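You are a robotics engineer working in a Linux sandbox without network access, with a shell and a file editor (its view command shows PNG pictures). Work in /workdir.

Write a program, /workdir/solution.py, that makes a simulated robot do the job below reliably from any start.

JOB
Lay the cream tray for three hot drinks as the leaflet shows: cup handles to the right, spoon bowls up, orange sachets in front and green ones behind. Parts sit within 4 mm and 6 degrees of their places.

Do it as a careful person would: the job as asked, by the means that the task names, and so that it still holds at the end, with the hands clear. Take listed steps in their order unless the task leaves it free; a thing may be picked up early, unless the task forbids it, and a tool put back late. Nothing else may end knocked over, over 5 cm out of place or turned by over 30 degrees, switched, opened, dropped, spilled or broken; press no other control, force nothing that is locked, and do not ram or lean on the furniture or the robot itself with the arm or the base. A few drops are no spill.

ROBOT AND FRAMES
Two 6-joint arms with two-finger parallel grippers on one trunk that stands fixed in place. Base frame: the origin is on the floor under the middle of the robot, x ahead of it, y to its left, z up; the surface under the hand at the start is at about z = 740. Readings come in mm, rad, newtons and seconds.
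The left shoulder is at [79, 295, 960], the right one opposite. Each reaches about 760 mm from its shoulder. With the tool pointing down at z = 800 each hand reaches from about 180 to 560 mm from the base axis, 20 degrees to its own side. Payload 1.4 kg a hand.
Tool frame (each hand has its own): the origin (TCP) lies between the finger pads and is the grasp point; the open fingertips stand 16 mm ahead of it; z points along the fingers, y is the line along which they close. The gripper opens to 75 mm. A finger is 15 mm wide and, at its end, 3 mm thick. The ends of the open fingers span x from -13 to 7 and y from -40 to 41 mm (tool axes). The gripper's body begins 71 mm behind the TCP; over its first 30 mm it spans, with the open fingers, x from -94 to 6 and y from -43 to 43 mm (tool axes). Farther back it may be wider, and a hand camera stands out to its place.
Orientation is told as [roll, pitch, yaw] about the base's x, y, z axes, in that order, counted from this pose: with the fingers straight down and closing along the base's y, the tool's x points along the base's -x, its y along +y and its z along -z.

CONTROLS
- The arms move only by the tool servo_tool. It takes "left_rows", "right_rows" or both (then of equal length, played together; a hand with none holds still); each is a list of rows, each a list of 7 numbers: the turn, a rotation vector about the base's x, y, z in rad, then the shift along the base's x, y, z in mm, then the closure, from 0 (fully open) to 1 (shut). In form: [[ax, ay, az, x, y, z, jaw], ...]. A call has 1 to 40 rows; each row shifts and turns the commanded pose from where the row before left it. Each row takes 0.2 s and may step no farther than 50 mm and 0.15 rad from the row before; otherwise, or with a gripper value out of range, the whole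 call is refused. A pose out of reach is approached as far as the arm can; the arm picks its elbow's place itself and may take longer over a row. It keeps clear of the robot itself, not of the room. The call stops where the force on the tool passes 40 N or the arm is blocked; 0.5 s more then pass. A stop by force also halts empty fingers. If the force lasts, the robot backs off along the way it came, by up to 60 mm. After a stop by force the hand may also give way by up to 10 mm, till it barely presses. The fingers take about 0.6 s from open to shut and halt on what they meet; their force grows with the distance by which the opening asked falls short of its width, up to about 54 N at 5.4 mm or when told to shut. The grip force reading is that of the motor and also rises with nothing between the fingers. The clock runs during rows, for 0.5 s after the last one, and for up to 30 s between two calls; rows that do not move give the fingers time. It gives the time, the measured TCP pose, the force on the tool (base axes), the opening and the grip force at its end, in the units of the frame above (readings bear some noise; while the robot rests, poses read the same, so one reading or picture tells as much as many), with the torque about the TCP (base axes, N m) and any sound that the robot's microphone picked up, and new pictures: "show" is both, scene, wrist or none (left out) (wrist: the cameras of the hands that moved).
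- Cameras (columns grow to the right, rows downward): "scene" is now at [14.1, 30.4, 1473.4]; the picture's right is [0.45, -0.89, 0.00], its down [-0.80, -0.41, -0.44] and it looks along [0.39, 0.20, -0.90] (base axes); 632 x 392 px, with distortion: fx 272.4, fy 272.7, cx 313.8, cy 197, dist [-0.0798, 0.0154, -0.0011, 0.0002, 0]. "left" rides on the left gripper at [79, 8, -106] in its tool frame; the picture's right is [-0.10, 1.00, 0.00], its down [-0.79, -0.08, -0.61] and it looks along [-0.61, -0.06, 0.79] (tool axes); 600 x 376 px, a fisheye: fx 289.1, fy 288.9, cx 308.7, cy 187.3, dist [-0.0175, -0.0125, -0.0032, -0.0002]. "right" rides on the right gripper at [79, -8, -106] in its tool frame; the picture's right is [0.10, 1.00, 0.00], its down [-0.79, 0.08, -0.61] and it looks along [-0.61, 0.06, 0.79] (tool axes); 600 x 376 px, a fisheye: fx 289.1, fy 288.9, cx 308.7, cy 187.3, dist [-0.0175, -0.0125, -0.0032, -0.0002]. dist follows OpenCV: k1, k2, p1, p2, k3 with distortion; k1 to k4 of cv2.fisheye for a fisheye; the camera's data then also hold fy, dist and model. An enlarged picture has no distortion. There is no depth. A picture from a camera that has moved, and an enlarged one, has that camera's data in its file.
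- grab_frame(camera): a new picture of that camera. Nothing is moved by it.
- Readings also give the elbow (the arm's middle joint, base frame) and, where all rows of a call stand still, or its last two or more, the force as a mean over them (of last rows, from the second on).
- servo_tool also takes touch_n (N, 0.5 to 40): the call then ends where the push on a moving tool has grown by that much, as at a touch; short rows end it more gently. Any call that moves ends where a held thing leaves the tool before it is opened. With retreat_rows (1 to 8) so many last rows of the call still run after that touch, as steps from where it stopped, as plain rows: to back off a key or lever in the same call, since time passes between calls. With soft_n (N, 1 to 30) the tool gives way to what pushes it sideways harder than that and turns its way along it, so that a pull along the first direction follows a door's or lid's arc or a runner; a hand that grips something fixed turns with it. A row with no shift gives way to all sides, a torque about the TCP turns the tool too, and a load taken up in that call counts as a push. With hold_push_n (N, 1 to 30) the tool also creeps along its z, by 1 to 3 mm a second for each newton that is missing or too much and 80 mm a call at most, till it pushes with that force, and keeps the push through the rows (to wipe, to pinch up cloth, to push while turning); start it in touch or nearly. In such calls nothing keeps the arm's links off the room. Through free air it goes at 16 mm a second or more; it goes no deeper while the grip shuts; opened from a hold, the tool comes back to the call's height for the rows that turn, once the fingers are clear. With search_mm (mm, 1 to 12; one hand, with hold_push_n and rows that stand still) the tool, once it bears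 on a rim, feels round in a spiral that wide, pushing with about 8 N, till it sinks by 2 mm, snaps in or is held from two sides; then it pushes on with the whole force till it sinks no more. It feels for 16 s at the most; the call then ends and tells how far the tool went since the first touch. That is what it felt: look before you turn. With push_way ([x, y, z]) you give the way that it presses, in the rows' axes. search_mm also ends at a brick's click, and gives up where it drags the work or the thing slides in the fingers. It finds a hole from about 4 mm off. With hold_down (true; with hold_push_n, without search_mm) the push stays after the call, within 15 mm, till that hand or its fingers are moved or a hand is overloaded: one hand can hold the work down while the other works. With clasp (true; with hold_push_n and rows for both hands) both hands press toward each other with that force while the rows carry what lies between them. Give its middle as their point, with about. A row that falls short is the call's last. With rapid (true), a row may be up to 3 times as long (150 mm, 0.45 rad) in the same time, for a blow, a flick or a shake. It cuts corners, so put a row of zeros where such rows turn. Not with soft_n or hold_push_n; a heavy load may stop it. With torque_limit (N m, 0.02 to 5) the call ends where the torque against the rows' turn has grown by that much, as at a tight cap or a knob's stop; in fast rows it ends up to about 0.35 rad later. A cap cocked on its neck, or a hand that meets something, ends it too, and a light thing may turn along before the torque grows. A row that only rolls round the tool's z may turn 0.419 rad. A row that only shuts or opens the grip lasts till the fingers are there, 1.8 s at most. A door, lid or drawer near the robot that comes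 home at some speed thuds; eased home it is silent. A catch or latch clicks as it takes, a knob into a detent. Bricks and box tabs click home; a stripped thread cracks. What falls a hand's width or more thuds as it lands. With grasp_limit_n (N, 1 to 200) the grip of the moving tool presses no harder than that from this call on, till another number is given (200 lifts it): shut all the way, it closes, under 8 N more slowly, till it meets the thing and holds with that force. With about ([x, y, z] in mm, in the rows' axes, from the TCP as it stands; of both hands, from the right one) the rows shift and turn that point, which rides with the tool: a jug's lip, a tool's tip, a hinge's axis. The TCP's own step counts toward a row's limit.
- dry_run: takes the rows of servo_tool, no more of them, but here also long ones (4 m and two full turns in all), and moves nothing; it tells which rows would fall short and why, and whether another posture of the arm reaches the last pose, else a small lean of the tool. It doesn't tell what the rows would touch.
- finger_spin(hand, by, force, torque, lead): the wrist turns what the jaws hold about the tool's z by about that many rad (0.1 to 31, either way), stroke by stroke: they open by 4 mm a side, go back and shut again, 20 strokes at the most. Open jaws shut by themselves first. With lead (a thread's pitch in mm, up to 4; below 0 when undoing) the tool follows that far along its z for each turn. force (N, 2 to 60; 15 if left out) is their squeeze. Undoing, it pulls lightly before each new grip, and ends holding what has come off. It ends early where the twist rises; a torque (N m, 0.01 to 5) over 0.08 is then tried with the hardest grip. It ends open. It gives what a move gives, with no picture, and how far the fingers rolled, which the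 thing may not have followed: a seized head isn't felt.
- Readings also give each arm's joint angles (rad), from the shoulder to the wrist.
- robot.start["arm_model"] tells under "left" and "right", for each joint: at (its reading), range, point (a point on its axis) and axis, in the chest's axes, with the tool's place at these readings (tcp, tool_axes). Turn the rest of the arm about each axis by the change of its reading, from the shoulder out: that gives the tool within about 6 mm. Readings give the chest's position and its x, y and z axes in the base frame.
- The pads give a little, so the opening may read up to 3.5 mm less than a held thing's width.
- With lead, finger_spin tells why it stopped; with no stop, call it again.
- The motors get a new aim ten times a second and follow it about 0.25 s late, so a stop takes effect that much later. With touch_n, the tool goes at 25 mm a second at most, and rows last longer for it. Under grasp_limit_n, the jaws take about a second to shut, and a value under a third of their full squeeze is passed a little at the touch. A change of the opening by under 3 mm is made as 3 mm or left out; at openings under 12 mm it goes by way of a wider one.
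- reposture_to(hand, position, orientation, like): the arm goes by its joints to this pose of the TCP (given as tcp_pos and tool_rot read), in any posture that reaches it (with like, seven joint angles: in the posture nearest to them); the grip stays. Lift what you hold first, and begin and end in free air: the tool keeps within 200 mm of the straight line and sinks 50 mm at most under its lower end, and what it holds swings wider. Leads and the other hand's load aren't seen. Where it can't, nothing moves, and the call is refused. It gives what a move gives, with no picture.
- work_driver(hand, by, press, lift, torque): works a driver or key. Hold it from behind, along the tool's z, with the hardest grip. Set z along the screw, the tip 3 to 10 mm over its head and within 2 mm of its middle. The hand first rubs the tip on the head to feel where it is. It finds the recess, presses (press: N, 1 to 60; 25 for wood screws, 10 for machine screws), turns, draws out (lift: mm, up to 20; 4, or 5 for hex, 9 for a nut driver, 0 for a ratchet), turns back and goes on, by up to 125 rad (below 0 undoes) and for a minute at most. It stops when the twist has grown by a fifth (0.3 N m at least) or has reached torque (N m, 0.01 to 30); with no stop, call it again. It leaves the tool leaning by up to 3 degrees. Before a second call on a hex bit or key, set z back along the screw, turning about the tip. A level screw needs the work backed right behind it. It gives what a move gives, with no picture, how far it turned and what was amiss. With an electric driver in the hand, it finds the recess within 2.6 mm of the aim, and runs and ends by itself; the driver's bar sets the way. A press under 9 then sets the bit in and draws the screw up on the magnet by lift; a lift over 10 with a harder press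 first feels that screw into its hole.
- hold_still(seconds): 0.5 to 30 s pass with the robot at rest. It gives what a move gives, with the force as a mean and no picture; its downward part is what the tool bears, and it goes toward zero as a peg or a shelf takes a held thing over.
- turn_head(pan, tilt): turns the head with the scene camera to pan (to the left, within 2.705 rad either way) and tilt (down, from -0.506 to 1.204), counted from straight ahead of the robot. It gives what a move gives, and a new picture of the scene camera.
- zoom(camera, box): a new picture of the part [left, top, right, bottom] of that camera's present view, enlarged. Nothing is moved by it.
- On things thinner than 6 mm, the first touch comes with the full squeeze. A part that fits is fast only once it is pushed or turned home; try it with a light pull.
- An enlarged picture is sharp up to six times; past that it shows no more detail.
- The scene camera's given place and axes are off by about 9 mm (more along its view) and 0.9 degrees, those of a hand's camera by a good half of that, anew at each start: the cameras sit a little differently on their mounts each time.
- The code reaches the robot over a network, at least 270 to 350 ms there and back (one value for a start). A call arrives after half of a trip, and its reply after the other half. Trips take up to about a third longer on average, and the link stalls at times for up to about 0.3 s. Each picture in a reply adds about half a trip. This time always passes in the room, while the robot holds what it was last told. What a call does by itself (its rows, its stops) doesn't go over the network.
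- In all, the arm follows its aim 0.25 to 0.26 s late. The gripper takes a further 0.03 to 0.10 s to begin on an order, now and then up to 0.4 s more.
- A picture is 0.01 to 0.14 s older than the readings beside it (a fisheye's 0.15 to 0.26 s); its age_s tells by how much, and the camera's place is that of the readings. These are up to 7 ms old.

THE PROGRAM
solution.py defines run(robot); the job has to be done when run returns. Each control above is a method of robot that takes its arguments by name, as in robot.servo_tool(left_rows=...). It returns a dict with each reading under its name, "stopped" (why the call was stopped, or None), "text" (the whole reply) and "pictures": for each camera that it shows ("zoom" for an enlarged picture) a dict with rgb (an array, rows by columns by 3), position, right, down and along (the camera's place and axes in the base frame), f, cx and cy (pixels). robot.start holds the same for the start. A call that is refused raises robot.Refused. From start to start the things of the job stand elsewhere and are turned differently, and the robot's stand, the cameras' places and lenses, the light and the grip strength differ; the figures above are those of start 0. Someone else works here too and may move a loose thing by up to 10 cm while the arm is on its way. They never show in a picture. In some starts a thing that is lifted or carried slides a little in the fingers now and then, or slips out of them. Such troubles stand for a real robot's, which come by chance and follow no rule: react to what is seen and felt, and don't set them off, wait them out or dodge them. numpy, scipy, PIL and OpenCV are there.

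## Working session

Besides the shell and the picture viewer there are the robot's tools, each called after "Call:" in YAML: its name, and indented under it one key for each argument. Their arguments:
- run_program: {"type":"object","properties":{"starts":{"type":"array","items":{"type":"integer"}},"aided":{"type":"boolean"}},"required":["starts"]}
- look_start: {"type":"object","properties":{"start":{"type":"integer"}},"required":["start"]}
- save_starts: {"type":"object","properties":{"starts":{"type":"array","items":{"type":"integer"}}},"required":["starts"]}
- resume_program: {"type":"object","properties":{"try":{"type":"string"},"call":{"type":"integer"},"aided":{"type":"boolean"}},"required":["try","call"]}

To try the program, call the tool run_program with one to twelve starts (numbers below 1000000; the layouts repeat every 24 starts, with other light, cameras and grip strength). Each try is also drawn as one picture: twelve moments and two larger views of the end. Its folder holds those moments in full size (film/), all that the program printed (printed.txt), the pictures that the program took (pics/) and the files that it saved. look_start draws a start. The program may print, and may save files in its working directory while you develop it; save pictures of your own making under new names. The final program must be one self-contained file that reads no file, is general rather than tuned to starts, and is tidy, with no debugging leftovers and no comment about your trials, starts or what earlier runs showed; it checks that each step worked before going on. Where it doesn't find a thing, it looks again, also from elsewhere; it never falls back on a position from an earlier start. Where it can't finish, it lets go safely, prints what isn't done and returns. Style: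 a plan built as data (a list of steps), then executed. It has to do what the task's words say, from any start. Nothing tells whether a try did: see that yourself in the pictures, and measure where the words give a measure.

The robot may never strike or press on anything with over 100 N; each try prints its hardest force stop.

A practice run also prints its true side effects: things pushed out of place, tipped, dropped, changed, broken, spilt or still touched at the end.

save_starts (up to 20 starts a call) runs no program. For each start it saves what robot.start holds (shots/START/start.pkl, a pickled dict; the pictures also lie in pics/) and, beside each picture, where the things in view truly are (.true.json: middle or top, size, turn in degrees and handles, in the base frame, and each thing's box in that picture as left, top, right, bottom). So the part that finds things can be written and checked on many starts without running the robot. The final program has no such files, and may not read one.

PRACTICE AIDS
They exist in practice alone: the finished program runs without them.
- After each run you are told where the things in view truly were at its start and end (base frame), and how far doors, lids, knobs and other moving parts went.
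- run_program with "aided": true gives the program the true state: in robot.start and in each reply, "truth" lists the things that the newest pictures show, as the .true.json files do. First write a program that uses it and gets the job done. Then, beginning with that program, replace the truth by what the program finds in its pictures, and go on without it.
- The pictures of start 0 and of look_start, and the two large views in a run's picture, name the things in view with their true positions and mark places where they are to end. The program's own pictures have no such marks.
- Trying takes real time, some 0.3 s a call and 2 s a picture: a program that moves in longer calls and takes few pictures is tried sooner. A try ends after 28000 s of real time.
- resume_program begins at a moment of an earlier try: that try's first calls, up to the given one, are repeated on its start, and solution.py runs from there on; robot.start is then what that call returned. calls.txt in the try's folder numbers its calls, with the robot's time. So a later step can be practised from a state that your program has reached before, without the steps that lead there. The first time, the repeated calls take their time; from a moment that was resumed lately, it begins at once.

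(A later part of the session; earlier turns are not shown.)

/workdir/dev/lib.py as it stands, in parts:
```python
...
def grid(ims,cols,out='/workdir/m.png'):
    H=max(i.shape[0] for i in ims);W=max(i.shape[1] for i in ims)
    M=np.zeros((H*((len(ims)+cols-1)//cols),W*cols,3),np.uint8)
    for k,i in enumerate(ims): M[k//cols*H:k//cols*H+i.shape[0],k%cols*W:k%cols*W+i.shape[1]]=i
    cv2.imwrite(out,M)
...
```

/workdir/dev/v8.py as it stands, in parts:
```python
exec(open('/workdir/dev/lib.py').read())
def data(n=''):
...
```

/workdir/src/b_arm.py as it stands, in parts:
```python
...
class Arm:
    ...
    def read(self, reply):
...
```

Call:
run_program:
  starts: [219,221,222,223,225,226,227,229,232,234,235,236]

```text
start 219: the program ran to its end; ended at 2638 s after 1343 calls; force stops 0; side effects: none; picture: runs/046_start219/film.png
truly, at the start (base frame, mm): cream guest tray middle [420.0, 220.0, 768.0], turned -90.0 degrees; red saucer middle [351.0, 688.0, 757.0], turned -168.0 degrees; red cup middle [366.0, -45.0, 775.0], turned 60.0 degrees; green saucer middle [485.0, 510.0, 759.0], turned -90.0 degrees; green cup middle [267.0, -168.0, 775.0], turned -15.0 degrees; blue saucer middle [246.0, 532.0, 759.0], turned -64.0 degrees; blue cup middle [267.0, -50.0, 775.0], turned 10.0 degrees; small mesh holder middle [691.0, 535.0, 776.0], turned 108.0 degrees; little spoon middle [444.0, -212.0, 814.0], turned -90.0 degrees; little spoon middle [486.0, -212.0, 814.0], turned -90.0 degrees; little spoon middle [528.0, -212.0, 814.0], turned -90.0 degrees; green sachet middle [498.0, -127.0, 794.0], turned -90.0 degrees; green sachet middle [471.0, -57.0, 794.0], turned -90.0 degrees; purple sachet middle [525.0, -57.0,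 794.0], turned -90.0 degrees; purple sachet middle [471.0, -127.0, 794.0], turned -90.0 degrees; orange sachet middle [525.0, -127.0, 794.0], turned -90.0 degrees
truly, at the end (base frame, mm): cream guest tray middle [420.0, 220.0, 768.0], turned -90.0 degrees; red saucer middle [358.0, 348.0, 763.0], turned 59.0 degrees; red cup middle [359.0, 335.0, 784.0], turned -89.0 degrees; green saucer middle [358.0, 220.0, 763.0], turned -161.0 degrees; green cup middle [358.0, 208.0, 784.0], turned -90.0 degrees; blue saucer middle [358.0, 92.0, 763.0], turned -109.0 degrees; blue cup middle [360.0, 80.0, 784.0], turned -89.0 degrees; small mesh holder middle [491.0, 369.0, 789.0], turned 150.0 degrees; little spoon middle [511.0, 369.0, 818.0], turned -89.0 degrees; little spoon middle [483.0, 354.0, 818.0], turned 153.0 degrees; little spoon middle [483.0, 387.0, 818.0], turned 30.0 degrees; green sachet middle [519.0, 277.0, 795.0], turned -90.0 degrees; green sachet middle [519.0, 206.0, 795.0], turned -90.0 degrees; purple sachet middle [491.0, 277.0, 795.0], turned -90.0 degrees; purple sachet middle [491.0, 206.0, 795.0], turned -90.0 degrees; orange sachet middle [465.0, 275.0, 795.0], turned -90.0 degrees
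gsac 0.4/0.5; psac 0.0/0.7; osac 0.5/1.0; gsac 1.2/1.0; psac 1.3/1.3; osac 0.5/1.0; osac 0.3/0.8; hhol 0.4/0.4; sspo 1.8/3.0; sspo 2.3/1.8; sspo 2.2/2.0; wjar 0.5/0.0; yjar 0.9/0.0; wlid 1.1/0.0; ylid 0.7/0.0; bsau 1.1/0.0; gsau 0.3/0.0; rsau 0.1/0.0; rcup 1.9/0.9; gcup 1.8/0.5; gcup 0.5/0.2; bcup 2.0/0.4 calls 1343 clock 2633.6

start 221: the program ran to its end; ended at 2551 s after 1294 calls; force stops 0; side effects: none; picture: runs/046_start221/film.png
truly, at the start (base frame, mm): cream guest tray middle [416.0, 235.0, 768.0], turned -91.0 degrees; red saucer middle [367.0, 676.0, 759.0], turned -120.0 degrees; red cup middle [359.0, -29.0, 775.0], turned 59.0 degrees; green saucer middle [584.0, 574.0, 755.0], turned -20.0 degrees; green cup middle [258.0, -151.0, 775.0], turned -16.0 degrees; blue saucer middle [265.0, 522.0, 759.0], turned -91.0 degrees; blue cup middle [260.0, -33.0, 775.0], turned 9.0 degrees; small mesh holder middle [528.0, 743.0, 776.0], turned 164.0 degrees; little spoon middle [435.0, -197.0, 814.0], turned -91.0 degrees; little spoon middle [477.0, -198.0, 814.0], turned -91.0 degrees; little spoon middle [519.0, -198.0, 814.0], turned -91.0 degrees; green sachet middle [490.0, -113.0, 794.0], turned -91.0 degrees; green sachet middle [464.0, -42.0, 794.0], turned -91.0 degrees; purple sachet middle [518.0, -43.0, 794.0], turned -91.0 degrees; purple sachet middle [463.0, -112.0, 794.0], turned -91.0 degrees; orange sachet middle [517.0, -113.0, 794.0], turned -91.0 degrees
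truly, at the end (base frame, mm): cream guest tray middle [417.0, 235.0, 768.0], turned -91.0 degrees; red saucer middle [356.0, 364.0, 763.0], turned 149.0 degrees; red cup middle [358.0, 351.0, 784.0], turned -90.0 degrees; green saucer middle [354.0, 235.0, 763.0], turned -92.0 degrees; green cup middle [355.0, 225.0, 784.0], turned -89.0 degrees; blue saucer middle [353.0, 107.0, 763.0], turned -136.0 degrees; blue cup middle [354.0, 95.0, 784.0], turned -95.0 degrees; small mesh holder middle [491.0, 383.0, 789.0], turned 151.0 degrees; little spoon middle [510.0, 383.0, 818.0], turned -88.0 degrees; little spoon middle [481.0, 366.0, 818.0], turned 154.0 degrees; little spoon middle [481.0, 400.0, 818.0], turned 31.0 degrees; green sachet middle [516.0, 290.0, 795.0], turned -90.0 degrees; green sachet middle [515.0, 220.0, 795.0], turned -91.0 degrees; purple sachet middle [489.0, 290.0, 795.0], turned -91.0 degrees; purple sachet middle [488.0, 220.0, 795.0], turned -91.0 degrees; orange sachet middle [462.0, 289.0, 795.0], turned -91.0 degrees
gsac 0.2/0.2; psac 0.4/0.5; osac 0.6/1.2; gsac 0.4/0.8; psac 0.3/0.9; osac 0.7/1.2; osac 0.8/0.8; hhol 0.8/1.6; sspo 1.8/2.8; sspo 2.0/1.7; sspo 0.4/0.3; wjar 0.4/0.0; yjar 0.9/0.0; wlid 0.9/0.0; ylid 0.2/0.0; bsau 1.0/0.0; gsau 0.8/0.0; rsau 0.6/0.0; rcup 1.7/0.4; gcup 1.3/1.8; bcup 1.7/4.2 calls 1294 clock 2546.2

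start 222: the program ran to its end; ended at 2870 s after 1490 calls; force stops 0; side effects: none; picture: runs/046_start222/film.png
truly, at the start (base frame, mm): cream guest tray middle [420.0, 170.0, 768.0], turned -90.0 degrees; red saucer middle [246.0, 668.0, 752.0], turned 2.0 degrees; red cup middle [366.0, -95.0, 775.0], turned 60.0 degrees; green saucer middle [485.0, 460.0, 759.0], turned -90.0 degrees; green cup middle [266.0, -218.0, 775.0], turned -15.0 degrees; blue saucer middle [265.0, 455.0, 759.0], turned -90.0 degrees; blue cup middle [267.0, -100.0, 775.0], turned 10.0 degrees; small mesh holder middle [654.0, 545.0, 776.0], turned -131.0 degrees; little spoon middle [443.0, -262.0, 814.0], turned -90.0 degrees; little spoon middle [485.0, -262.0, 814.0], turned -90.0 degrees; little spoon middle [527.0, -262.0, 814.0], turned -90.0 degrees; green sachet middle [498.0, -177.0, 794.0], turned -90.0 degrees; green sachet middle [471.0, -107.0, 794.0], turned -90.0 degrees; purple sachet middle [525.0, -107.0, 794.0], turned -90.0 degrees; purple sachet middle [471.0, -177.0, 794.0], turned -90.0 degrees; orange sachet middle [525.0, -177.0, 794.0], turned -90.0 degrees
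truly, at the end (base frame, mm): cream guest tray middle [420.0, 170.0, 768.0], turned -90.0 degrees; red saucer middle [358.0, 298.0, 763.0], turned -135.0 degrees; red cup middle [358.0, 285.0, 784.0], turned -90.0 degrees; green saucer middle [358.0, 170.0, 763.0], turned -164.0 degrees; green cup middle [358.0, 160.0, 784.0], turned -94.0 degrees; blue saucer middle [358.0, 42.0, 763.0], turned -119.0 degrees; blue cup middle [358.0, 31.0, 784.0], turned -91.0 degrees; small mesh holder middle [491.0, 319.0, 789.0], turned -91.0 degrees; little spoon middle [510.0, 318.0, 818.0], turned -91.0 degrees; little spoon middle [483.0, 304.0, 818.0], turned 148.0 degrees; little spoon middle [481.0, 335.0, 818.0], turned 29.0 degrees; green sachet middle [519.0, 226.0, 795.0], turned -90.0 degrees; green sachet middle [518.0, 156.0, 795.0], turned -90.0 degrees; purple sachet middle [492.0, 226.0, 795.0], turned -90.0 degrees; purple sachet middle [491.0, 155.0, 795.0], turned -90.0 degrees; orange sachet middle [465.0, 226.0, 795.0], turned -90.0 degrees
gsac 0.3/0.3; psac 2.3/3.0; osac 0.1/0.9; gsac 0.6/1.0; gsac 0.2/0.3; psac 0.5/0.5; osac 1.2/1.1; osac 0.1/0.7; hhol 1.0/0.8; sspo 0.7/1.1; sspo 2.0/1.8; sspo 0.5/0.6; hhol 0.6/0.1; wjar 1.6/0.0; <the yellow jar slipped from the right hand>; <FOUND yellow jar True>; yjar 0.7/0.0; wlid 0.6/0.0; ylid 0.3/0.0; bsau 0.4/0.0; gsau 0.5/0.0; rsau 0.3/0.0; rcup 1.3/0.1; gcup 1.8/3.6; bcup 0.5/0.6 calls 1490 clock 2864.4

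start 223: the program ran to its end; ended at 2313 s after 1217 calls; force stops 0; side effects: none; picture: runs/046_start223/film.png
truly, at the start (base frame, mm): cream guest tray middle [416.0, 301.0, 768.0], turned -91.0 degrees; red saucer middle [379.0, 788.0, 755.0], turned -156.0 degrees; red cup middle [359.0, 37.0, 775.0], turned 59.0 degrees; green saucer middle [484.0, 590.0, 759.0], turned -91.0 degrees; green cup middle [259.0, -86.0, 775.0], turned -16.0 degrees; blue saucer middle [264.0, 587.0, 759.0], turned -91.0 degrees; blue cup middle [260.0, 32.0, 775.0], turned 9.0 degrees; small mesh holder middle [550.0, 744.0, 785.0], turned -39.0 degrees; little spoon middle [435.0, -131.0, 814.0], turned -91.0 degrees; little spoon middle [477.0, -132.0, 814.0], turned -91.0 degrees; little spoon middle [519.0, -132.0, 814.0], turned -91.0 degrees; green sachet middle [491.0, -47.0, 794.0], turned -91.0 degrees; green sachet middle [464.0, 23.0, 794.0], turned -91.0 degrees; purple sachet middle [518.0, 23.0, 794.0], turned -91.0 degrees; purple sachet middle [464.0, -47.0, 794.0], turned -91.0 degrees; orange sachet middle [518.0, -47.0, 794.0], turned -91.0 degrees
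truly, at the end (base frame, mm): cream guest tray middle [416.0, 301.0, 768.0], turned -91.0 degrees; red saucer middle [355.0, 429.0, 763.0], turned 84.0 degrees; red cup middle [354.0, 417.0, 784.0], turned -91.0 degrees; green saucer middle [354.0, 301.0, 763.0], turned 179.0 degrees; green cup middle [355.0, 290.0, 784.0], turned -91.0 degrees; blue saucer middle [353.0, 173.0, 763.0], turned -135.0 degrees; blue cup middle [352.0, 163.0, 784.0], turned -89.0 degrees; small mesh holder middle [489.0, 449.0, 789.0], turned -90.0 degrees; little spoon middle [507.0, 449.0, 818.0], turned -87.0 degrees; little spoon middle [479.0, 431.0, 818.0], turned 152.0 degrees; little spoon middle [479.0, 466.0, 818.0], turned 31.0 degrees; green sachet middle [516.0, 356.0, 795.0], turned -90.0 degrees; green sachet middle [514.0, 286.0, 795.0], turned -91.0 degrees; purple sachet middle [489.0, 356.0, 795.0], turned -90.0 degrees; purple sachet middle [488.0, 285.0, 795.0], turned -91.0 degrees; orange sachet middle [461.0, 356.0, 795.0], turned -90.0 degrees
gsac 0.6/0.3; psac 0.4/0.5; osac 0.2/0.5; gsac 0.0/0.8; psac 0.4/0.7; osac 0.3/0.7; hhol 0.6/0.5; sspo 1.7/1.3; sspo 0.7/1.3; sspo 0.3/0.8; wjar 1.0/0.0; yjar 1.7/0.0; wlid 1.2/0.0; ylid 0.4/0.0; bsau 0.8/0.0; gsau 1.2/0.0; rsau 0.2/0.0; rcup 0.4/0.5; gcup 1.3/0.2; bcup 1.3/2.1 calls 1217 clock 2302.5

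start 225: the program ran to its end; ended at 2581 s after 1376 calls; force stops 0; side effects: none; picture: runs/046_start225/film.png
truly, at the start (base frame, mm): cream guest tray middle [420.0, 220.0, 768.0], turned -90.0 degrees; red saucer middle [367.0, 684.0, 758.0], turned -104.0 degrees; red cup middle [366.0, -45.0, 775.0], turned 60.0 degrees; green saucer middle [485.0, 510.0, 759.0], turned -90.0 degrees; green cup middle [267.0, -168.0, 775.0], turned -15.0 degrees; blue saucer middle [265.0, 505.0, 759.0], turned -90.0 degrees; blue cup middle [267.0, -50.0, 775.0], turned 10.0 degrees; small mesh holder middle [607.0, 672.0, 776.0], turned 114.0 degrees; little spoon middle [444.0, -212.0, 814.0], turned -90.0 degrees; little spoon middle [486.0, -212.0, 814.0], turned -90.0 degrees; little spoon middle [528.0, -212.0, 814.0], turned -90.0 degrees; green sachet middle [498.0, -127.0, 794.0], turned -90.0 degrees; green sachet middle [471.0, -57.0, 794.0], turned -90.0 degrees; purple sachet middle [525.0, -57.0, 794.0], turned -90.0 degrees; purple sachet middle [471.0, -127.0, 794.0], turned -90.0 degrees; orange sachet middle [525.0, -127.0, 794.0], turned -90.0 degrees
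truly, at the end (base frame, mm): cream guest tray middle [420.0, 220.0, 768.0], turned -90.0 degrees; red saucer middle [358.0, 348.0, 763.0], turned 122.0 degrees; red cup middle [358.0, 335.0, 784.0], turned -90.0 degrees; green saucer middle [358.0, 220.0, 763.0], turned -164.0 degrees; green cup middle [359.0, 208.0, 784.0], turned -89.0 degrees; blue saucer middle [358.0, 92.0, 763.0], turned -119.0 degrees; blue cup middle [360.0, 81.0, 784.0], turned -86.0 degrees; small mesh holder middle [492.0, 369.0, 789.0], turned 151.0 degrees; little spoon middle [509.0, 369.0, 818.0], turned -90.0 degrees; little spoon middle [483.0, 351.0, 818.0], turned 153.0 degrees; little spoon middle [482.0, 386.0, 818.0], turned 32.0 degrees; green sachet middle [519.0, 277.0, 795.0], turned -90.0 degrees; green sachet middle [518.0, 207.0, 795.0], turned -90.0 degrees; purple sachet middle [492.0, 276.0, 795.0], turned -90.0 degrees; purple sachet middle [492.0, 206.0, 795.0], turned -90.0 degrees; orange sachet middle [465.0, 276.0, 795.0], turned -90.0 degrees
gsac 0.5/0.4; psac 0.4/0.6; osac 0.1/0.9; gsac 0.8/1.0; psac 0.3/0.7; osac 0.8/0.9; osac 0.4/1.0; hhol 0.5/1.5; sspo 2.1/5.1; sspo 0.7/0.7; sspo 0.3/1.4; hhol 0.2/1.1; wjar 0.5/0.0; yjar 1.1/0.0; wlid 1.1/0.0; ylid 0.7/0.0; bsau 0.9/0.0; gsau 0.3/0.0; rsau 0.5/0.0; rcup 1.6/0.3; gcup 1.8/0.6; gcup 1.4/0.7; bcup 1.9/3.7 calls 1376 clock 2576.5

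start 226: the program ran to its end; ended at 3233 s after 1679 calls; force stops 0; side effects: none; picture: runs/046_start226/film.png
truly, at the start (base frame, mm): cream guest tray middle [470.0, 170.0, 768.0], turned -90.0 degrees; red saucer middle [428.0, 638.0, 757.0], turned 84.0 degrees; red cup middle [416.0, -95.0, 775.0], turned 60.0 degrees; green saucer middle [535.0, 460.0, 759.0], turned -90.0 degrees; green cup middle [316.0, -218.0, 775.0], turned -15.0 degrees; blue saucer middle [315.0, 455.0, 759.0], turned -90.0 degrees; blue cup middle [317.0, -100.0, 775.0], turned 10.0 degrees; small mesh holder middle [721.0, 485.0, 776.0], turned -98.0 degrees; little spoon middle [493.0, -262.0, 814.0], turned -90.0 degrees; little spoon middle [535.0, -262.0, 814.0], turned -90.0 degrees; little spoon middle [577.0, -262.0, 814.0], turned -90.0 degrees; green sachet middle [548.0, -177.0, 794.0], turned -90.0 degrees; green sachet middle [521.0, -107.0, 794.0], turned -90.0 degrees; purple sachet middle [575.0, -107.0, 794.0], turned -90.0 degrees; purple sachet middle [521.0, -177.0, 794.0], turned -90.0 degrees; orange sachet middle [575.0, -177.0, 794.0], turned -90.0 degrees
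truly, at the end (base frame, mm): cream guest tray middle [470.0, 170.0, 768.0], turned -90.0 degrees; red saucer middle [408.0, 298.0, 763.0], turned -5.0 degrees; red cup middle [410.0, 286.0, 784.0], turned -91.0 degrees; green saucer middle [408.0, 170.0, 763.0], turned -164.0 degrees; green cup middle [407.0, 158.0, 784.0], turned -90.0 degrees; blue saucer middle [408.0, 42.0, 763.0], turned -90.0 degrees; blue cup middle [409.0, 29.0, 784.0], turned -91.0 degrees; small mesh holder middle [542.0, 319.0, 789.0], turned -89.0 degrees; little spoon middle [562.0, 319.0, 818.0], turned -88.0 degrees; little spoon middle [532.0, 300.0, 818.0], turned 153.0 degrees; little spoon middle [531.0, 337.0, 818.0], turned 31.0 degrees; green sachet middle [569.0, 225.0, 795.0], turned -90.0 degrees; green sachet middle [569.0, 156.0, 795.0], turned -90.0 degrees; purple sachet middle [543.0, 155.0, 795.0], turned -90.0 degrees; purple sachet middle [541.0, 225.0, 795.0], turned -90.0 degrees; orange sachet middle [515.0, 227.0, 795.0], turned -90.0 degrees
gsac 0.3/0.3; psac 0.8/0.9; osac 0.1/0.6; gsac 1.0/1.0; gsac 0.1/0.5; psac 0.5/0.7; osac 0.4/0.7; osac 1.0/1.2; hhol 0.5/0.1; sspo 1.0/2.1; sspo 1.8/1.4; sspo 0.4/2.2; sspo 2.0/2.3; wjar 0.8/0.0; yjar 0.2/0.0; wlid 0.6/0.0; ylid 0.4/0.0; bsau 0.5/0.0; gsau 0.3/0.0; rsau 1.7/0.0; rcup 2.0/1.0; sspo 2.5/3.1; hhol 0.4/1.6; gcup 0.2/0.4; gcup 0.8/1.1; bcup 1.5/1.4; gcup 1.5/0.2; gcup 0.5/0.7 calls 1679 clock 3229.1

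start 227: the program ran to its end; ended at 2543 s after 1350 calls; force stops 0; side effects: none; picture: runs/046_start227/film.png
truly, at the start (base frame, mm): cream guest tray middle [420.0, 170.0, 768.0], turned -90.0 degrees; red saucer middle [360.0, 565.0, 759.0], turned -90.0 degrees; red cup middle [366.0, -95.0, 775.0], turned 60.0 degrees; green saucer middle [676.0, 500.0, 750.0], turned 74.0 degrees; green cup middle [253.0, -238.0, 775.0], turned -28.0 degrees; blue saucer middle [265.0, 455.0, 759.0], turned -90.0 degrees; blue cup middle [267.0, -100.0, 775.0], turned 10.0 degrees; small mesh holder middle [485.0, 722.0, 776.0], turned -66.0 degrees; little spoon middle [443.0, -262.0, 814.0], turned -90.0 degrees; little spoon middle [485.0, -262.0, 814.0], turned -90.0 degrees; little spoon middle [527.0, -262.0, 814.0], turned -90.0 degrees; green sachet middle [498.0, -177.0, 794.0], turned -90.0 degrees; green sachet middle [471.0, -107.0, 794.0], turned -90.0 degrees; purple sachet middle [525.0, -107.0, 794.0], turned -90.0 degrees; purple sachet middle [471.0, -177.0, 794.0], turned -90.0 degrees; orange sachet middle [525.0, -177.0, 794.0], turned -90.0 degrees
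truly, at the end (base frame, mm): cream guest tray middle [420.0, 170.0, 768.0], turned -90.0 degrees; red saucer middle [358.0, 298.0, 763.0], turned -151.0 degrees; red cup middle [359.0, 285.0, 784.0], turned -91.0 degrees; green saucer middle [358.0, 170.0, 763.0], turned 16.0 degrees; green cup middle [358.0, 160.0, 784.0], turned -88.0 degrees; blue saucer middle [358.0, 42.0, 763.0], turned -118.0 degrees; blue cup middle [359.0, 31.0, 784.0], turned -91.0 degrees; small mesh holder middle [493.0, 318.0, 789.0], turned -90.0 degrees; little spoon middle [510.0, 318.0, 818.0], turned -90.0 degrees; little spoon middle [483.0, 300.0, 818.0], turned 151.0 degrees; little spoon middle [483.0, 336.0, 818.0], turned 31.0 degrees; green sachet middle [519.0, 227.0, 795.0], turned -90.0 degrees; green sachet middle [519.0, 157.0, 795.0], turned -90.0 degrees; purple sachet middle [492.0, 226.0, 795.0], turned -90.0 degrees; purple sachet middle [492.0, 156.0, 795.0], turned -90.0 degrees; orange sachet middle [465.0, 157.0, 795.0], turned -90.0 degrees
gsac 0.8/0.6; psac 0.3/0.9; osac 0.8/1.3; gsac 0.6/0.5; gsac 2.7/3.4; psac 0.4/1.2; osac 1.1/0.8; hhol 0.6/1.3; sspo 2.2/3.7; sspo 0.6/0.7; sspo 0.8/1.4; hhol 0.5/0.7; wjar 0.9/0.0; yjar 1.1/0.0; wlid 0.7/0.0; ylid 0.4/0.0; bsau 0.3/0.0; gsau 0.3/0.0; rsau 0.9/0.0; rcup 1.0/0.3; gcup 1.6/2.3; bcup 1.5/1.0 calls 1350 clock 2538.7

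start 229: the program ran to its end; ended at 3468 s after 1816 calls; force stops 0; side effects: none; picture: runs/046_start229/film.png
truly, at the start (base frame, mm): cream guest tray middle [470.0, 120.0, 768.0], turned -90.0 degrees; red saucer middle [410.0, 515.0, 759.0], turned -90.0 degrees; red cup middle [416.0, -145.0, 775.0], turned 60.0 degrees; green saucer middle [715.0, 418.0, 750.0], turned 171.0 degrees; green cup middle [316.0, -268.0, 775.0], turned -15.0 degrees; blue saucer middle [315.0, 405.0, 759.0], turned -90.0 degrees; blue cup middle [317.0, -150.0, 775.0], turned 10.0 degrees; small mesh holder middle [533.0, 592.0, 783.0], turned 5.0 degrees; little spoon middle [493.0, -312.0, 814.0], turned -90.0 degrees; little spoon middle [535.0, -312.0, 814.0], turned -90.0 degrees; little spoon middle [577.0, -312.0, 814.0], turned -90.0 degrees; green sachet middle [548.0, -227.0, 794.0], turned -90.0 degrees; green sachet middle [521.0, -157.0, 794.0], turned -90.0 degrees; purple sachet middle [575.0, -157.0, 794.0], turned -90.0 degrees; purple sachet middle [521.0, -227.0, 794.0], turned -90.0 degrees; orange sachet middle [575.0, -227.0, 794.0], turned -90.0 degrees
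truly, at the end (base frame, mm): cream guest tray middle [470.0, 120.0, 768.0], turned -90.0 degrees; red saucer middle [408.0, 248.0, 763.0], turned -120.0 degrees; red cup middle [407.0, 237.0, 784.0], turned -90.0 degrees; green saucer middle [408.0, 120.0, 763.0], turned 127.0 degrees; green cup middle [407.0, 109.0, 784.0], turned -91.0 degrees; blue saucer middle [408.0, -8.0, 763.0], turned -105.0 degrees; blue cup middle [407.0, -19.0, 784.0], turned -89.0 degrees; small mesh holder middle [542.0, 270.0, 789.0], turned -90.0 degrees; little spoon middle [561.0, 269.0, 818.0], turned -90.0 degrees; little spoon middle [531.0, 252.0, 818.0], turned 147.0 degrees; little spoon middle [532.0, 288.0, 818.0], turned 30.0 degrees; green sachet middle [566.0, 176.0, 795.0], turned -90.0 degrees; green sachet middle [568.0, 106.0, 795.0], turned -90.0 degrees; purple sachet middle [542.0, 176.0, 795.0], turned -90.0 degrees; purple sachet middle [542.0, 105.0, 795.0], turned -90.0 degrees; orange sachet middle [515.0, 105.0, 795.0], turned -91.0 degrees
gsac 0.6/0.5; psac 1.3/1.3; osac 2.1/2.0; gsac 0.5/1.0; gsac 3.2/3.8; psac 0.9/0.6; gsac 3.1/3.7; psac 0.9/1.1; psac 2.6/3.1; osac 0.7/1.0; osac 1.0/1.1; hhol 0.3/0.5; sspo 3.9/3.4; sspo 2.5/2.6; sspo 2.1/3.0; sspo 3.8/4.7; sspo 0.1/2.5; sspo 1.5/1.8; hhol 1.0/1.0; sspo 2.9/2.7; sspo 1.0/1.8; wjar 0.9/0.0; yjar 0.1/0.0; wlid 1.6/0.0; ylid 1.0/0.0; bsau 0.3/0.0; gsau 0.5/0.0; rsau 0.7/0.0; rcup 0.5/0.2; gcup 0.7/0.1; bcup 1.0/1.8 calls 1816 clock 3463.9

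start 232: the program ran to its end; ended at 2776 s after 1438 calls; force stops 0; side effects: none; picture: runs/046_start232/film.png
truly, at the start (base frame, mm): cream guest tray middle [418.0, 208.0, 768.0], turned -90.0 degrees; red saucer middle [364.0, 655.0, 759.0], turned 178.0 degrees; red cup middle [365.0, -57.0, 775.0], turned 60.0 degrees; green saucer middle [469.0, 487.0, 759.0], turned 88.0 degrees; green cup middle [266.0, -181.0, 775.0], turned -15.0 degrees; blue saucer middle [282.0, 497.0, 759.0], turned 109.0 degrees; blue cup middle [266.0, -62.0, 775.0], turned 10.0 degrees; small mesh holder middle [583.0, 608.0, 781.0], turned 97.0 degrees; little spoon middle [443.0, -224.0, 814.0], turned -90.0 degrees; little spoon middle [485.0, -224.0, 814.0], turned -90.0 degrees; little spoon middle [527.0, -224.0, 814.0], turned -90.0 degrees; green sachet middle [497.0, -139.0, 794.0], turned -90.0 degrees; green sachet middle [470.0, -69.0, 794.0], turned -90.0 degrees; purple sachet middle [524.0, -69.0, 794.0], turned -90.0 degrees; purple sachet middle [470.0, -139.0, 794.0], turned -90.0 degrees; orange sachet middle [524.0, -139.0, 794.0], turned -90.0 degrees
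truly, at the end (base frame, mm): cream guest tray middle [418.0, 208.0, 768.0], turned -90.0 degrees; red saucer middle [356.0, 336.0, 763.0], turned 90.0 degrees; red cup middle [357.0, 322.0, 784.0], turned -89.0 degrees; green saucer middle [357.0, 208.0, 763.0], turned 13.0 degrees; green cup middle [356.0, 197.0, 784.0], turned -91.0 degrees; blue saucer middle [357.0, 80.0, 763.0], turned 81.0 degrees; blue cup middle [359.0, 68.0, 784.0], turned -89.0 degrees; small mesh holder middle [490.0, 356.0, 789.0], turned 31.0 degrees; little spoon middle [511.0, 358.0, 818.0], turned -90.0 degrees; little spoon middle [481.0, 340.0, 818.0], turned 149.0 degrees; little spoon middle [479.0, 373.0, 818.0], turned 31.0 degrees; green sachet middle [518.0, 265.0, 795.0], turned -90.0 degrees; green sachet middle [517.0, 194.0, 795.0], turned -90.0 degrees; purple sachet middle [490.0, 264.0, 795.0], turned -90.0 degrees; purple sachet middle [490.0, 194.0, 795.0], turned -90.0 degrees; orange sachet middle [463.0, 265.0, 795.0], turned -90.0 degrees
gsac 3.4/4.3; gsac 0.3/0.2; psac 0.1/0.4; osac 0.2/0.7; gsac 0.8/0.7; psac 0.3/0.7; osac 0.4/0.8; osac 1.1/1.3; hhol 0.9/0.7; sspo 2.1/4.3; sspo 0.5/0.8; sspo 0.8/0.6; hhol 0.5/0.4; wjar 1.7/0.0; yjar 0.9/0.0; wlid 1.2/0.0; wlid 0.7/0.0; ylid 0.8/0.0; bsau 0.2/0.0; gsau 0.4/0.0; rsau 0.3/0.0; rcup 1.7/0.3; gcup 1.2/1.0; bcup 2.2/0.6 calls 1438 clock 2771.5

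start 234: the program ran to its end; ended at 2909 s after 1545 calls; force stops 0; side effects: none; picture: runs/046_start234/film.png
truly, at the start (base frame, mm): cream guest tray middle [420.0, 120.0, 768.0], turned -90.0 degrees; red saucer middle [383.0, 589.0, 757.0], turned 153.0 degrees; red cup middle [366.0, -145.0, 775.0], turned 60.0 degrees; green saucer middle [485.0, 410.0, 759.0], turned -90.0 degrees; green cup middle [266.0, -268.0, 775.0], turned -15.0 degrees; blue saucer middle [287.0, 421.0, 759.0], turned 110.0 degrees; blue cup middle [267.0, -150.0, 775.0], turned 10.0 degrees; small mesh holder middle [534.0, 628.0, 776.0], turned -21.0 degrees; little spoon middle [443.0, -312.0, 814.0], turned -90.0 degrees; little spoon middle [485.0, -312.0, 814.0], turned -90.0 degrees; little spoon middle [527.0, -312.0, 814.0], turned -90.0 degrees; green sachet middle [498.0, -227.0, 794.0], turned -90.0 degrees; green sachet middle [471.0, -157.0, 794.0], turned -90.0 degrees; purple sachet middle [525.0, -157.0, 794.0], turned -90.0 degrees; purple sachet middle [471.0, -227.0, 794.0], turned -90.0 degrees; orange sachet middle [525.0, -227.0, 794.0], turned -90.0 degrees
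truly, at the end (base frame, mm): cream guest tray middle [420.0, 120.0, 768.0], turned -90.0 degrees; red saucer middle [358.0, 247.0, 763.0], turned 19.0 degrees; red cup middle [359.0, 236.0, 784.0], turned -90.0 degrees; green saucer middle [358.0, 120.0, 763.0], turned -152.0 degrees; green cup middle [357.0, 108.0, 784.0], turned -90.0 degrees; blue saucer middle [358.0, -8.0, 763.0], turned 95.0 degrees; blue cup middle [358.0, -19.0, 784.0], turned -94.0 degrees; small mesh holder middle [493.0, 268.0, 789.0], turned -89.0 degrees; little spoon middle [513.0, 269.0, 818.0], turned -91.0 degrees; little spoon middle [483.0, 251.0, 818.0], turned 152.0 degrees; little spoon middle [481.0, 286.0, 818.0], turned 30.0 degrees; green sachet middle [519.0, 175.0, 795.0], turned -90.0 degrees; green sachet middle [520.0, 106.0, 795.0], turned -90.0 degrees; purple sachet middle [493.0, 178.0, 795.0], turned -90.0 degrees; purple sachet middle [493.0, 106.0, 795.0], turned -90.0 degrees; orange sachet middle [465.0, 106.0, 795.0], turned -90.0 degrees
gsac 0.5/0.7; psac 0.5/1.0; osac 0.3/1.0; gsac 0.1/0.5; gsac 0.9/0.7; psac 1.7/1.5; osac 0.4/1.2; hhol 0.4/0.1; sspo 0.6/0.6; sspo 0.6/1.8; sspo 2.8/5.7; hhol 1.5/0.8; sspo 4.6/4.2; sspo 1.4/1.1; wjar 1.0/0.0; yjar 1.5/0.0; wlid 1.0/0.0; ylid 0.7/0.0; bsau 0.5/0.0; gsau 0.9/0.0; rsau 1.3/0.0; rcup 1.2/0.0; gcup 0.5/0.2; bcup 0.6/4.4; sspo 1.4/1.5 calls 1545 clock 2897.8

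start 235: the program ran to its end; ended at 3010 s after 1598 calls; force stops 0; side effects: none; picture: runs/046_start235/film.png
truly, at the start (base frame, mm): cream guest tray middle [469.0, 240.0, 768.0], turned -89.0 degrees; red saucer middle [480.0, 780.0, 750.0], turned -91.0 degrees; red cup middle [417.0, -25.0, 775.0], turned 61.0 degrees; green saucer middle [502.0, 512.0, 759.0], turned 92.0 degrees; green cup middle [319.0, -149.0, 775.0], turned -14.0 degrees; blue saucer middle [311.0, 524.0, 759.0], turned -89.0 degrees; blue cup middle [318.0, -31.0, 775.0], turned 11.0 degrees; small mesh holder middle [700.0, 599.0, 776.0], turned -66.0 degrees; little spoon middle [496.0, -191.0, 814.0], turned -89.0 degrees; little spoon middle [538.0, -191.0, 814.0], turned -89.0 degrees; little spoon middle [580.0, -191.0, 814.0], turned -89.0 degrees; green sachet middle [550.0, -106.0, 794.0], turned -89.0 degrees; green sachet middle [522.0, -36.0, 794.0], turned -89.0 degrees; purple sachet middle [576.0, -36.0, 794.0], turned -89.0 degrees; purple sachet middle [523.0, -106.0, 794.0], turned -89.0 degrees; orange sachet middle [577.0, -106.0, 794.0], turned -89.0 degrees
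truly, at the end (base frame, mm): cream guest tray middle [468.0, 240.0, 768.0], turned -89.0 degrees; red saucer middle [405.0, 368.0, 763.0], turned -76.0 degrees; red cup middle [406.0, 354.0, 784.0], turned -90.0 degrees; green saucer middle [407.0, 239.0, 763.0], turned 18.0 degrees; green cup middle [406.0, 228.0, 784.0], turned -90.0 degrees; blue saucer middle [408.0, 111.0, 763.0], turned -147.0 degrees; blue cup middle [407.0, 101.0, 784.0], turned -90.0 degrees; small mesh holder middle [538.0, 390.0, 789.0], turned -89.0 degrees; little spoon middle [558.0, 390.0, 818.0], turned -89.0 degrees; little spoon middle [529.0, 372.0, 818.0], turned 152.0 degrees; little spoon middle [529.0, 407.0, 818.0], turned 32.0 degrees; green sachet middle [567.0, 297.0, 795.0], turned -89.0 degrees; green sachet middle [567.0, 227.0, 795.0], turned -90.0 degrees; purple sachet middle [538.0, 296.0, 795.0], turned -89.0 degrees; purple sachet middle [541.0, 228.0, 795.0], turned -90.0 degrees; orange sachet middle [513.0, 297.0, 795.0], turned -89.0 degrees
gsac 3.2/3.9; gsac 0.2/0.3; psac 0.9/0.9; osac 0.6/1.0; gsac 0.5/0.7; gsac 2.7/3.3; psac 2.7/2.9; psac 2.6/3.1; osac 0.4/0.4; osac 0.1/0.9; hhol 0.9/0.1; sspo 0.6/1.8; sspo 0.8/1.9; sspo 0.8/0.7; sspo 0.6/2.0; hhol 1.5/0.4; hhol 1.0/0.7; wjar 1.6/0.0; yjar 1.6/0.0; wlid 0.7/0.0; ylid 0.4/0.0; <the blue saucer is not where it should be>; <FOUND blue saucer True>; bsau 0.7/0.0; gsau 0.9/0.0; rsau 0.6/0.0; rcup 1.6/0.1; gcup 0.6/0.7; bcup 1.5/0.3 calls 1598 clock 3002.9

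start 236: the program ran to its end; ended at 2774 s after 1441 calls; force stops 0; side effects: none; picture: runs/046_start236/film.png
truly, at the start (base frame, mm): cream guest tray middle [420.0, 170.0, 768.0], turned -90.0 degrees; red saucer middle [371.0, 596.0, 759.0], turned -10.0 degrees; red cup middle [366.0, -95.0, 775.0], turned 60.0 degrees; green saucer middle [570.0, 451.0, 757.0], turned -86.0 degrees; green cup middle [266.0, -218.0, 775.0], turned -15.0 degrees; blue saucer middle [265.0, 455.0, 759.0], turned -90.0 degrees; blue cup middle [267.0, -100.0, 775.0], turned 10.0 degrees; small mesh holder middle [557.0, 622.0, 785.0], turned -111.0 degrees; little spoon middle [443.0, -263.0, 814.0], turned -90.0 degrees; little spoon middle [485.0, -263.0, 814.0], turned -90.0 degrees; little spoon middle [527.0, -263.0, 814.0], turned -90.0 degrees; green sachet middle [498.0, -177.0, 794.0], turned -90.0 degrees; green sachet middle [471.0, -107.0, 794.0], turned -90.0 degrees; purple sachet middle [525.0, -107.0, 794.0], turned -90.0 degrees; purple sachet middle [471.0, -177.0, 794.0], turned -90.0 degrees; orange sachet middle [525.0, -177.0, 794.0], turned -90.0 degrees
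truly, at the end (base frame, mm): cream guest tray middle [420.0, 170.0, 768.0], turned -90.0 degrees; red saucer middle [359.0, 298.0, 763.0], turned -88.0 degrees; red cup middle [359.0, 286.0, 784.0], turned -92.0 degrees; green saucer middle [358.0, 170.0, 763.0], turned -162.0 degrees; green cup middle [358.0, 160.0, 784.0], turned -90.0 degrees; blue saucer middle [358.0, 42.0, 763.0], turned -121.0 degrees; blue cup middle [360.0, 30.0, 784.0], turned -91.0 degrees; small mesh holder middle [492.0, 319.0, 789.0], turned -90.0 degrees; little spoon middle [482.0, 302.0, 818.0], turned 151.0 degrees; little spoon middle [511.0, 319.0, 818.0], turned -90.0 degrees; little spoon middle [482.0, 336.0, 818.0], turned 29.0 degrees; green sachet middle [519.0, 226.0, 795.0], turned -90.0 degrees; green sachet middle [519.0, 155.0, 795.0], turned -90.0 degrees; purple sachet middle [493.0, 226.0, 795.0], turned -90.0 degrees; purple sachet middle [492.0, 156.0, 795.0], turned -90.0 degrees; orange sachet middle [465.0, 225.0, 795.0], turned -90.0 degrees
gsac 0.2/0.3; psac 0.2/0.7; osac 0.0/0.8; gsac 0.6/1.1; gsac 0.5/0.5; psac 0.8/1.0; osac 0.8/1.2; osac 0.5/0.8; hhol 0.5/0.4; sspo 3.0/2.8; sspo 2.8/3.4; sspo 0.3/1.5; sspo 0.5/1.4; hhol 0.6/0.5; wjar 1.3/0.0; yjar 0.9/0.0; wlid 1.2/0.0; ylid 1.1/0.0; bsau 0.9/0.0; gsau 0.5/0.0; rsau 0.9/0.0; rcup 0.3/1.2; gcup 1.8/0.4; bcup 1.9/1.2 calls 1441 clock 2766.7
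```

```bash
cd /workdir; for s in 219 225 226; do echo == $s; awk '/===== green cup 1/{f=1} f' runs/046_start$s/log.txt | grep -E "=====|route|placed|measure.*(gree|blue) (cup|sau)" | cut -c1-100; done; for s in 221 222 225 234; do grep -E "^measure.* cup" runs/046_start$s/log.txt | tail -3 | cut -c1-90; done
cat > dev/ends.py <<'EOF'
import sys,glob,json,cv2,numpy as np
exec(open('/workdir/dev/lib.py').read())
ims=[]
for d in sorted(g for a in sys.argv[1:] for g in glob.glob(f'/workdir/runs/{a}_start*')):
    # the last head picture that shows the whole tray
    fs=sorted(glob.glob(d+'/film/*.png'));im=cv2.imread(fs[-1]);ims.append((d[-3:],im))
out=[]
for n,im in ims:
    hsv=cv2.cvtColor(im,cv2.COLOR_BGR2HSV);m=(hsv[...,0]>100)&(hsv[...,0]<125)&(hsv[...,1]>150)&(hsv[...,2]>30)
    k,l,st,c=cv2.connectedComponentsWithStats(cv2.dilate(m.astype(np.uint8),np.ones((5,5))));x,y=c[1+st[1:,4].argmax()].astype(int)
    s=im.shape[1]/640;cr=im[max(0,int(y-125*s)):int(y+40*s),max(0,int(x-135*s)):int(x+65*s)]
    cr=cv2.resize((255*(cr/255)**.7).astype(np.uint8),(400,330),interpolation=cv2.INTER_CUBIC);cv2.putText(cr,n,(4,18),0,.6,(0,255,0),2);out.append(cr)
grid(out,4)
EOF
python3 dev/ends.py 046
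```

```text
== 219
===== green cup 1 call 1185 clock 2341.4 cpu 204
route green cup 0.0 left True False
placed green cup 1.8/0.5 mine -59.8 0.9 34.4 -90.5 0.0 
===== green cup 2 call 1233 clock 2432.5 cpu 212
route green cup 0.0 left True False
placed green cup 0.5/0.2 mine -61.9 -0.2 34.3 -90.2 0.0 
===== blue cup 1 call 1278 clock 2511.1 cpu 220
route blue cup 0.0 left True False
placed blue cup 2.0/0.4 mine -60.2 -127.4 34.1 -89.6 0.0 
measure L232 blue saucer 1.00/55 mine -61.8 -128.2 13.3 -44.7 0.0 
measure L232 blue cup 0.79/128 mine -59.5 -127.3 34.1 -89.2 0.0 
== 225
===== green cup 1 call 1215 clock 2292.2 cpu 212
route green cup 0.0 left True False
placed green cup 1.8/0.6 mine -63.5 -0.1 34.4 -89.4 0.0 
===== green cup 2 call 1262 clock 2379.7 cpu 220
route green cup 0.0 left True False
placed green cup 1.4/0.7 mine -60.4 -0.1 34.5 -89.3 0.0 
===== blue cup 1 call 1310 clock 2458.7 cpu 227
route blue cup 0.0 left True False
placed blue cup 1.9/3.7 mine -60.0 -127.4 34.5 -86.3 0.0 
measure L238 blue saucer 1.00/57 mine -61.9 -128.3 13.7 -30.1 0.0 
measure L238 blue cup 0.78/128 mine -59.6 -127.2 34.5 -85.9 0.0 
== 226
===== green cup 1 call 1415 clock 2746.0 cpu 246
route green cup 0.9 left True False
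placed green cup 0.2/0.4 mine -61.5 0.2 34.6 -90.4 0.0 
===== green cup 2 call 1461 clock 2838.6 cpu 253
route green cup 0.0 left True False
placed green cup 0.8/1.1 mine -61.1 -0.2 34.6 -91.1 0.0 
===== blue cup 1 call 1506 clock 2919.3 cpu 264
route blue cup 0.0 left True False
placed blue cup 1.5/1.4 mine -60.4 -128.5 34.2 -91.4 0.0 
measure L273 blue saucer 1.00/55 mine -61.6 -127.6 13.3 0.3 0.0 
measure L273 blue cup 0.84/126 mine -59.9 -128.7 34.2 -91.3 0.0 
===== green cup 3 call 1572 clock 3038.2 cpu 273
route green cup 0.0 left True False
placed green cup 1.5/0.2 mine -61.0 -0.9 34.5 -89.8 0.0 
===== green cup 4 call 1618 clock 3122.8 cpu 284
route green cup 0.0 left True False
placed green cup 0.5/0.7 mine -62.0 0.2 34.3 -90.7 0.0 
measure L316 blue saucer 1.00/53 mine -61.7 -127.8 13.7 0.3 0.0 
measure L316 blue cup 0.81/126 mine -60.5 -128.8 35.4 -91.2 0.0 
measure L222 blue cup 0.78/128 mine -59.6 -128.3 34.1 -94.2 0.0 
measure L234 green cup 0.79/126 mine -61.4 1.1 35.1 -88.8 0.0 
measure L235 red cup 0.85/126 mine -60.2 126.9 35.3 -89.5 0.0 
measure L246 blue cup 0.73/128 mine -61.0 -127.2 34.5 -91.0 0.0 
measure L258 green cup 0.73/137 mine -60.9 1.8 35.6 -93.5 0.0 
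measure L259 red cup 0.78/127 mine -61.5 126.6 34.6 -90.1 0.0 
measure L238 blue cup 0.78/128 mine -59.6 -127.2 34.5 -85.9 0.0 
measure L250 green cup 0.78/126 mine -60.3 -0.2 35.2 -89.4 0.0 
measure L251 red cup 0.79/126 mine -61.7 126.8 34.5 -89.7 0.0 
measure L281 blue cup 0.76/128 mine -60.3 -127.6 34.2 -94.5 0.0 
measure L282 green cup 0.70/128 mine -62.1 0.5 34.5 -90.1 0.0 
measure L283 red cup 0.77/126 mine -60.3 128.0 34.6 -90.3 0.0 
```

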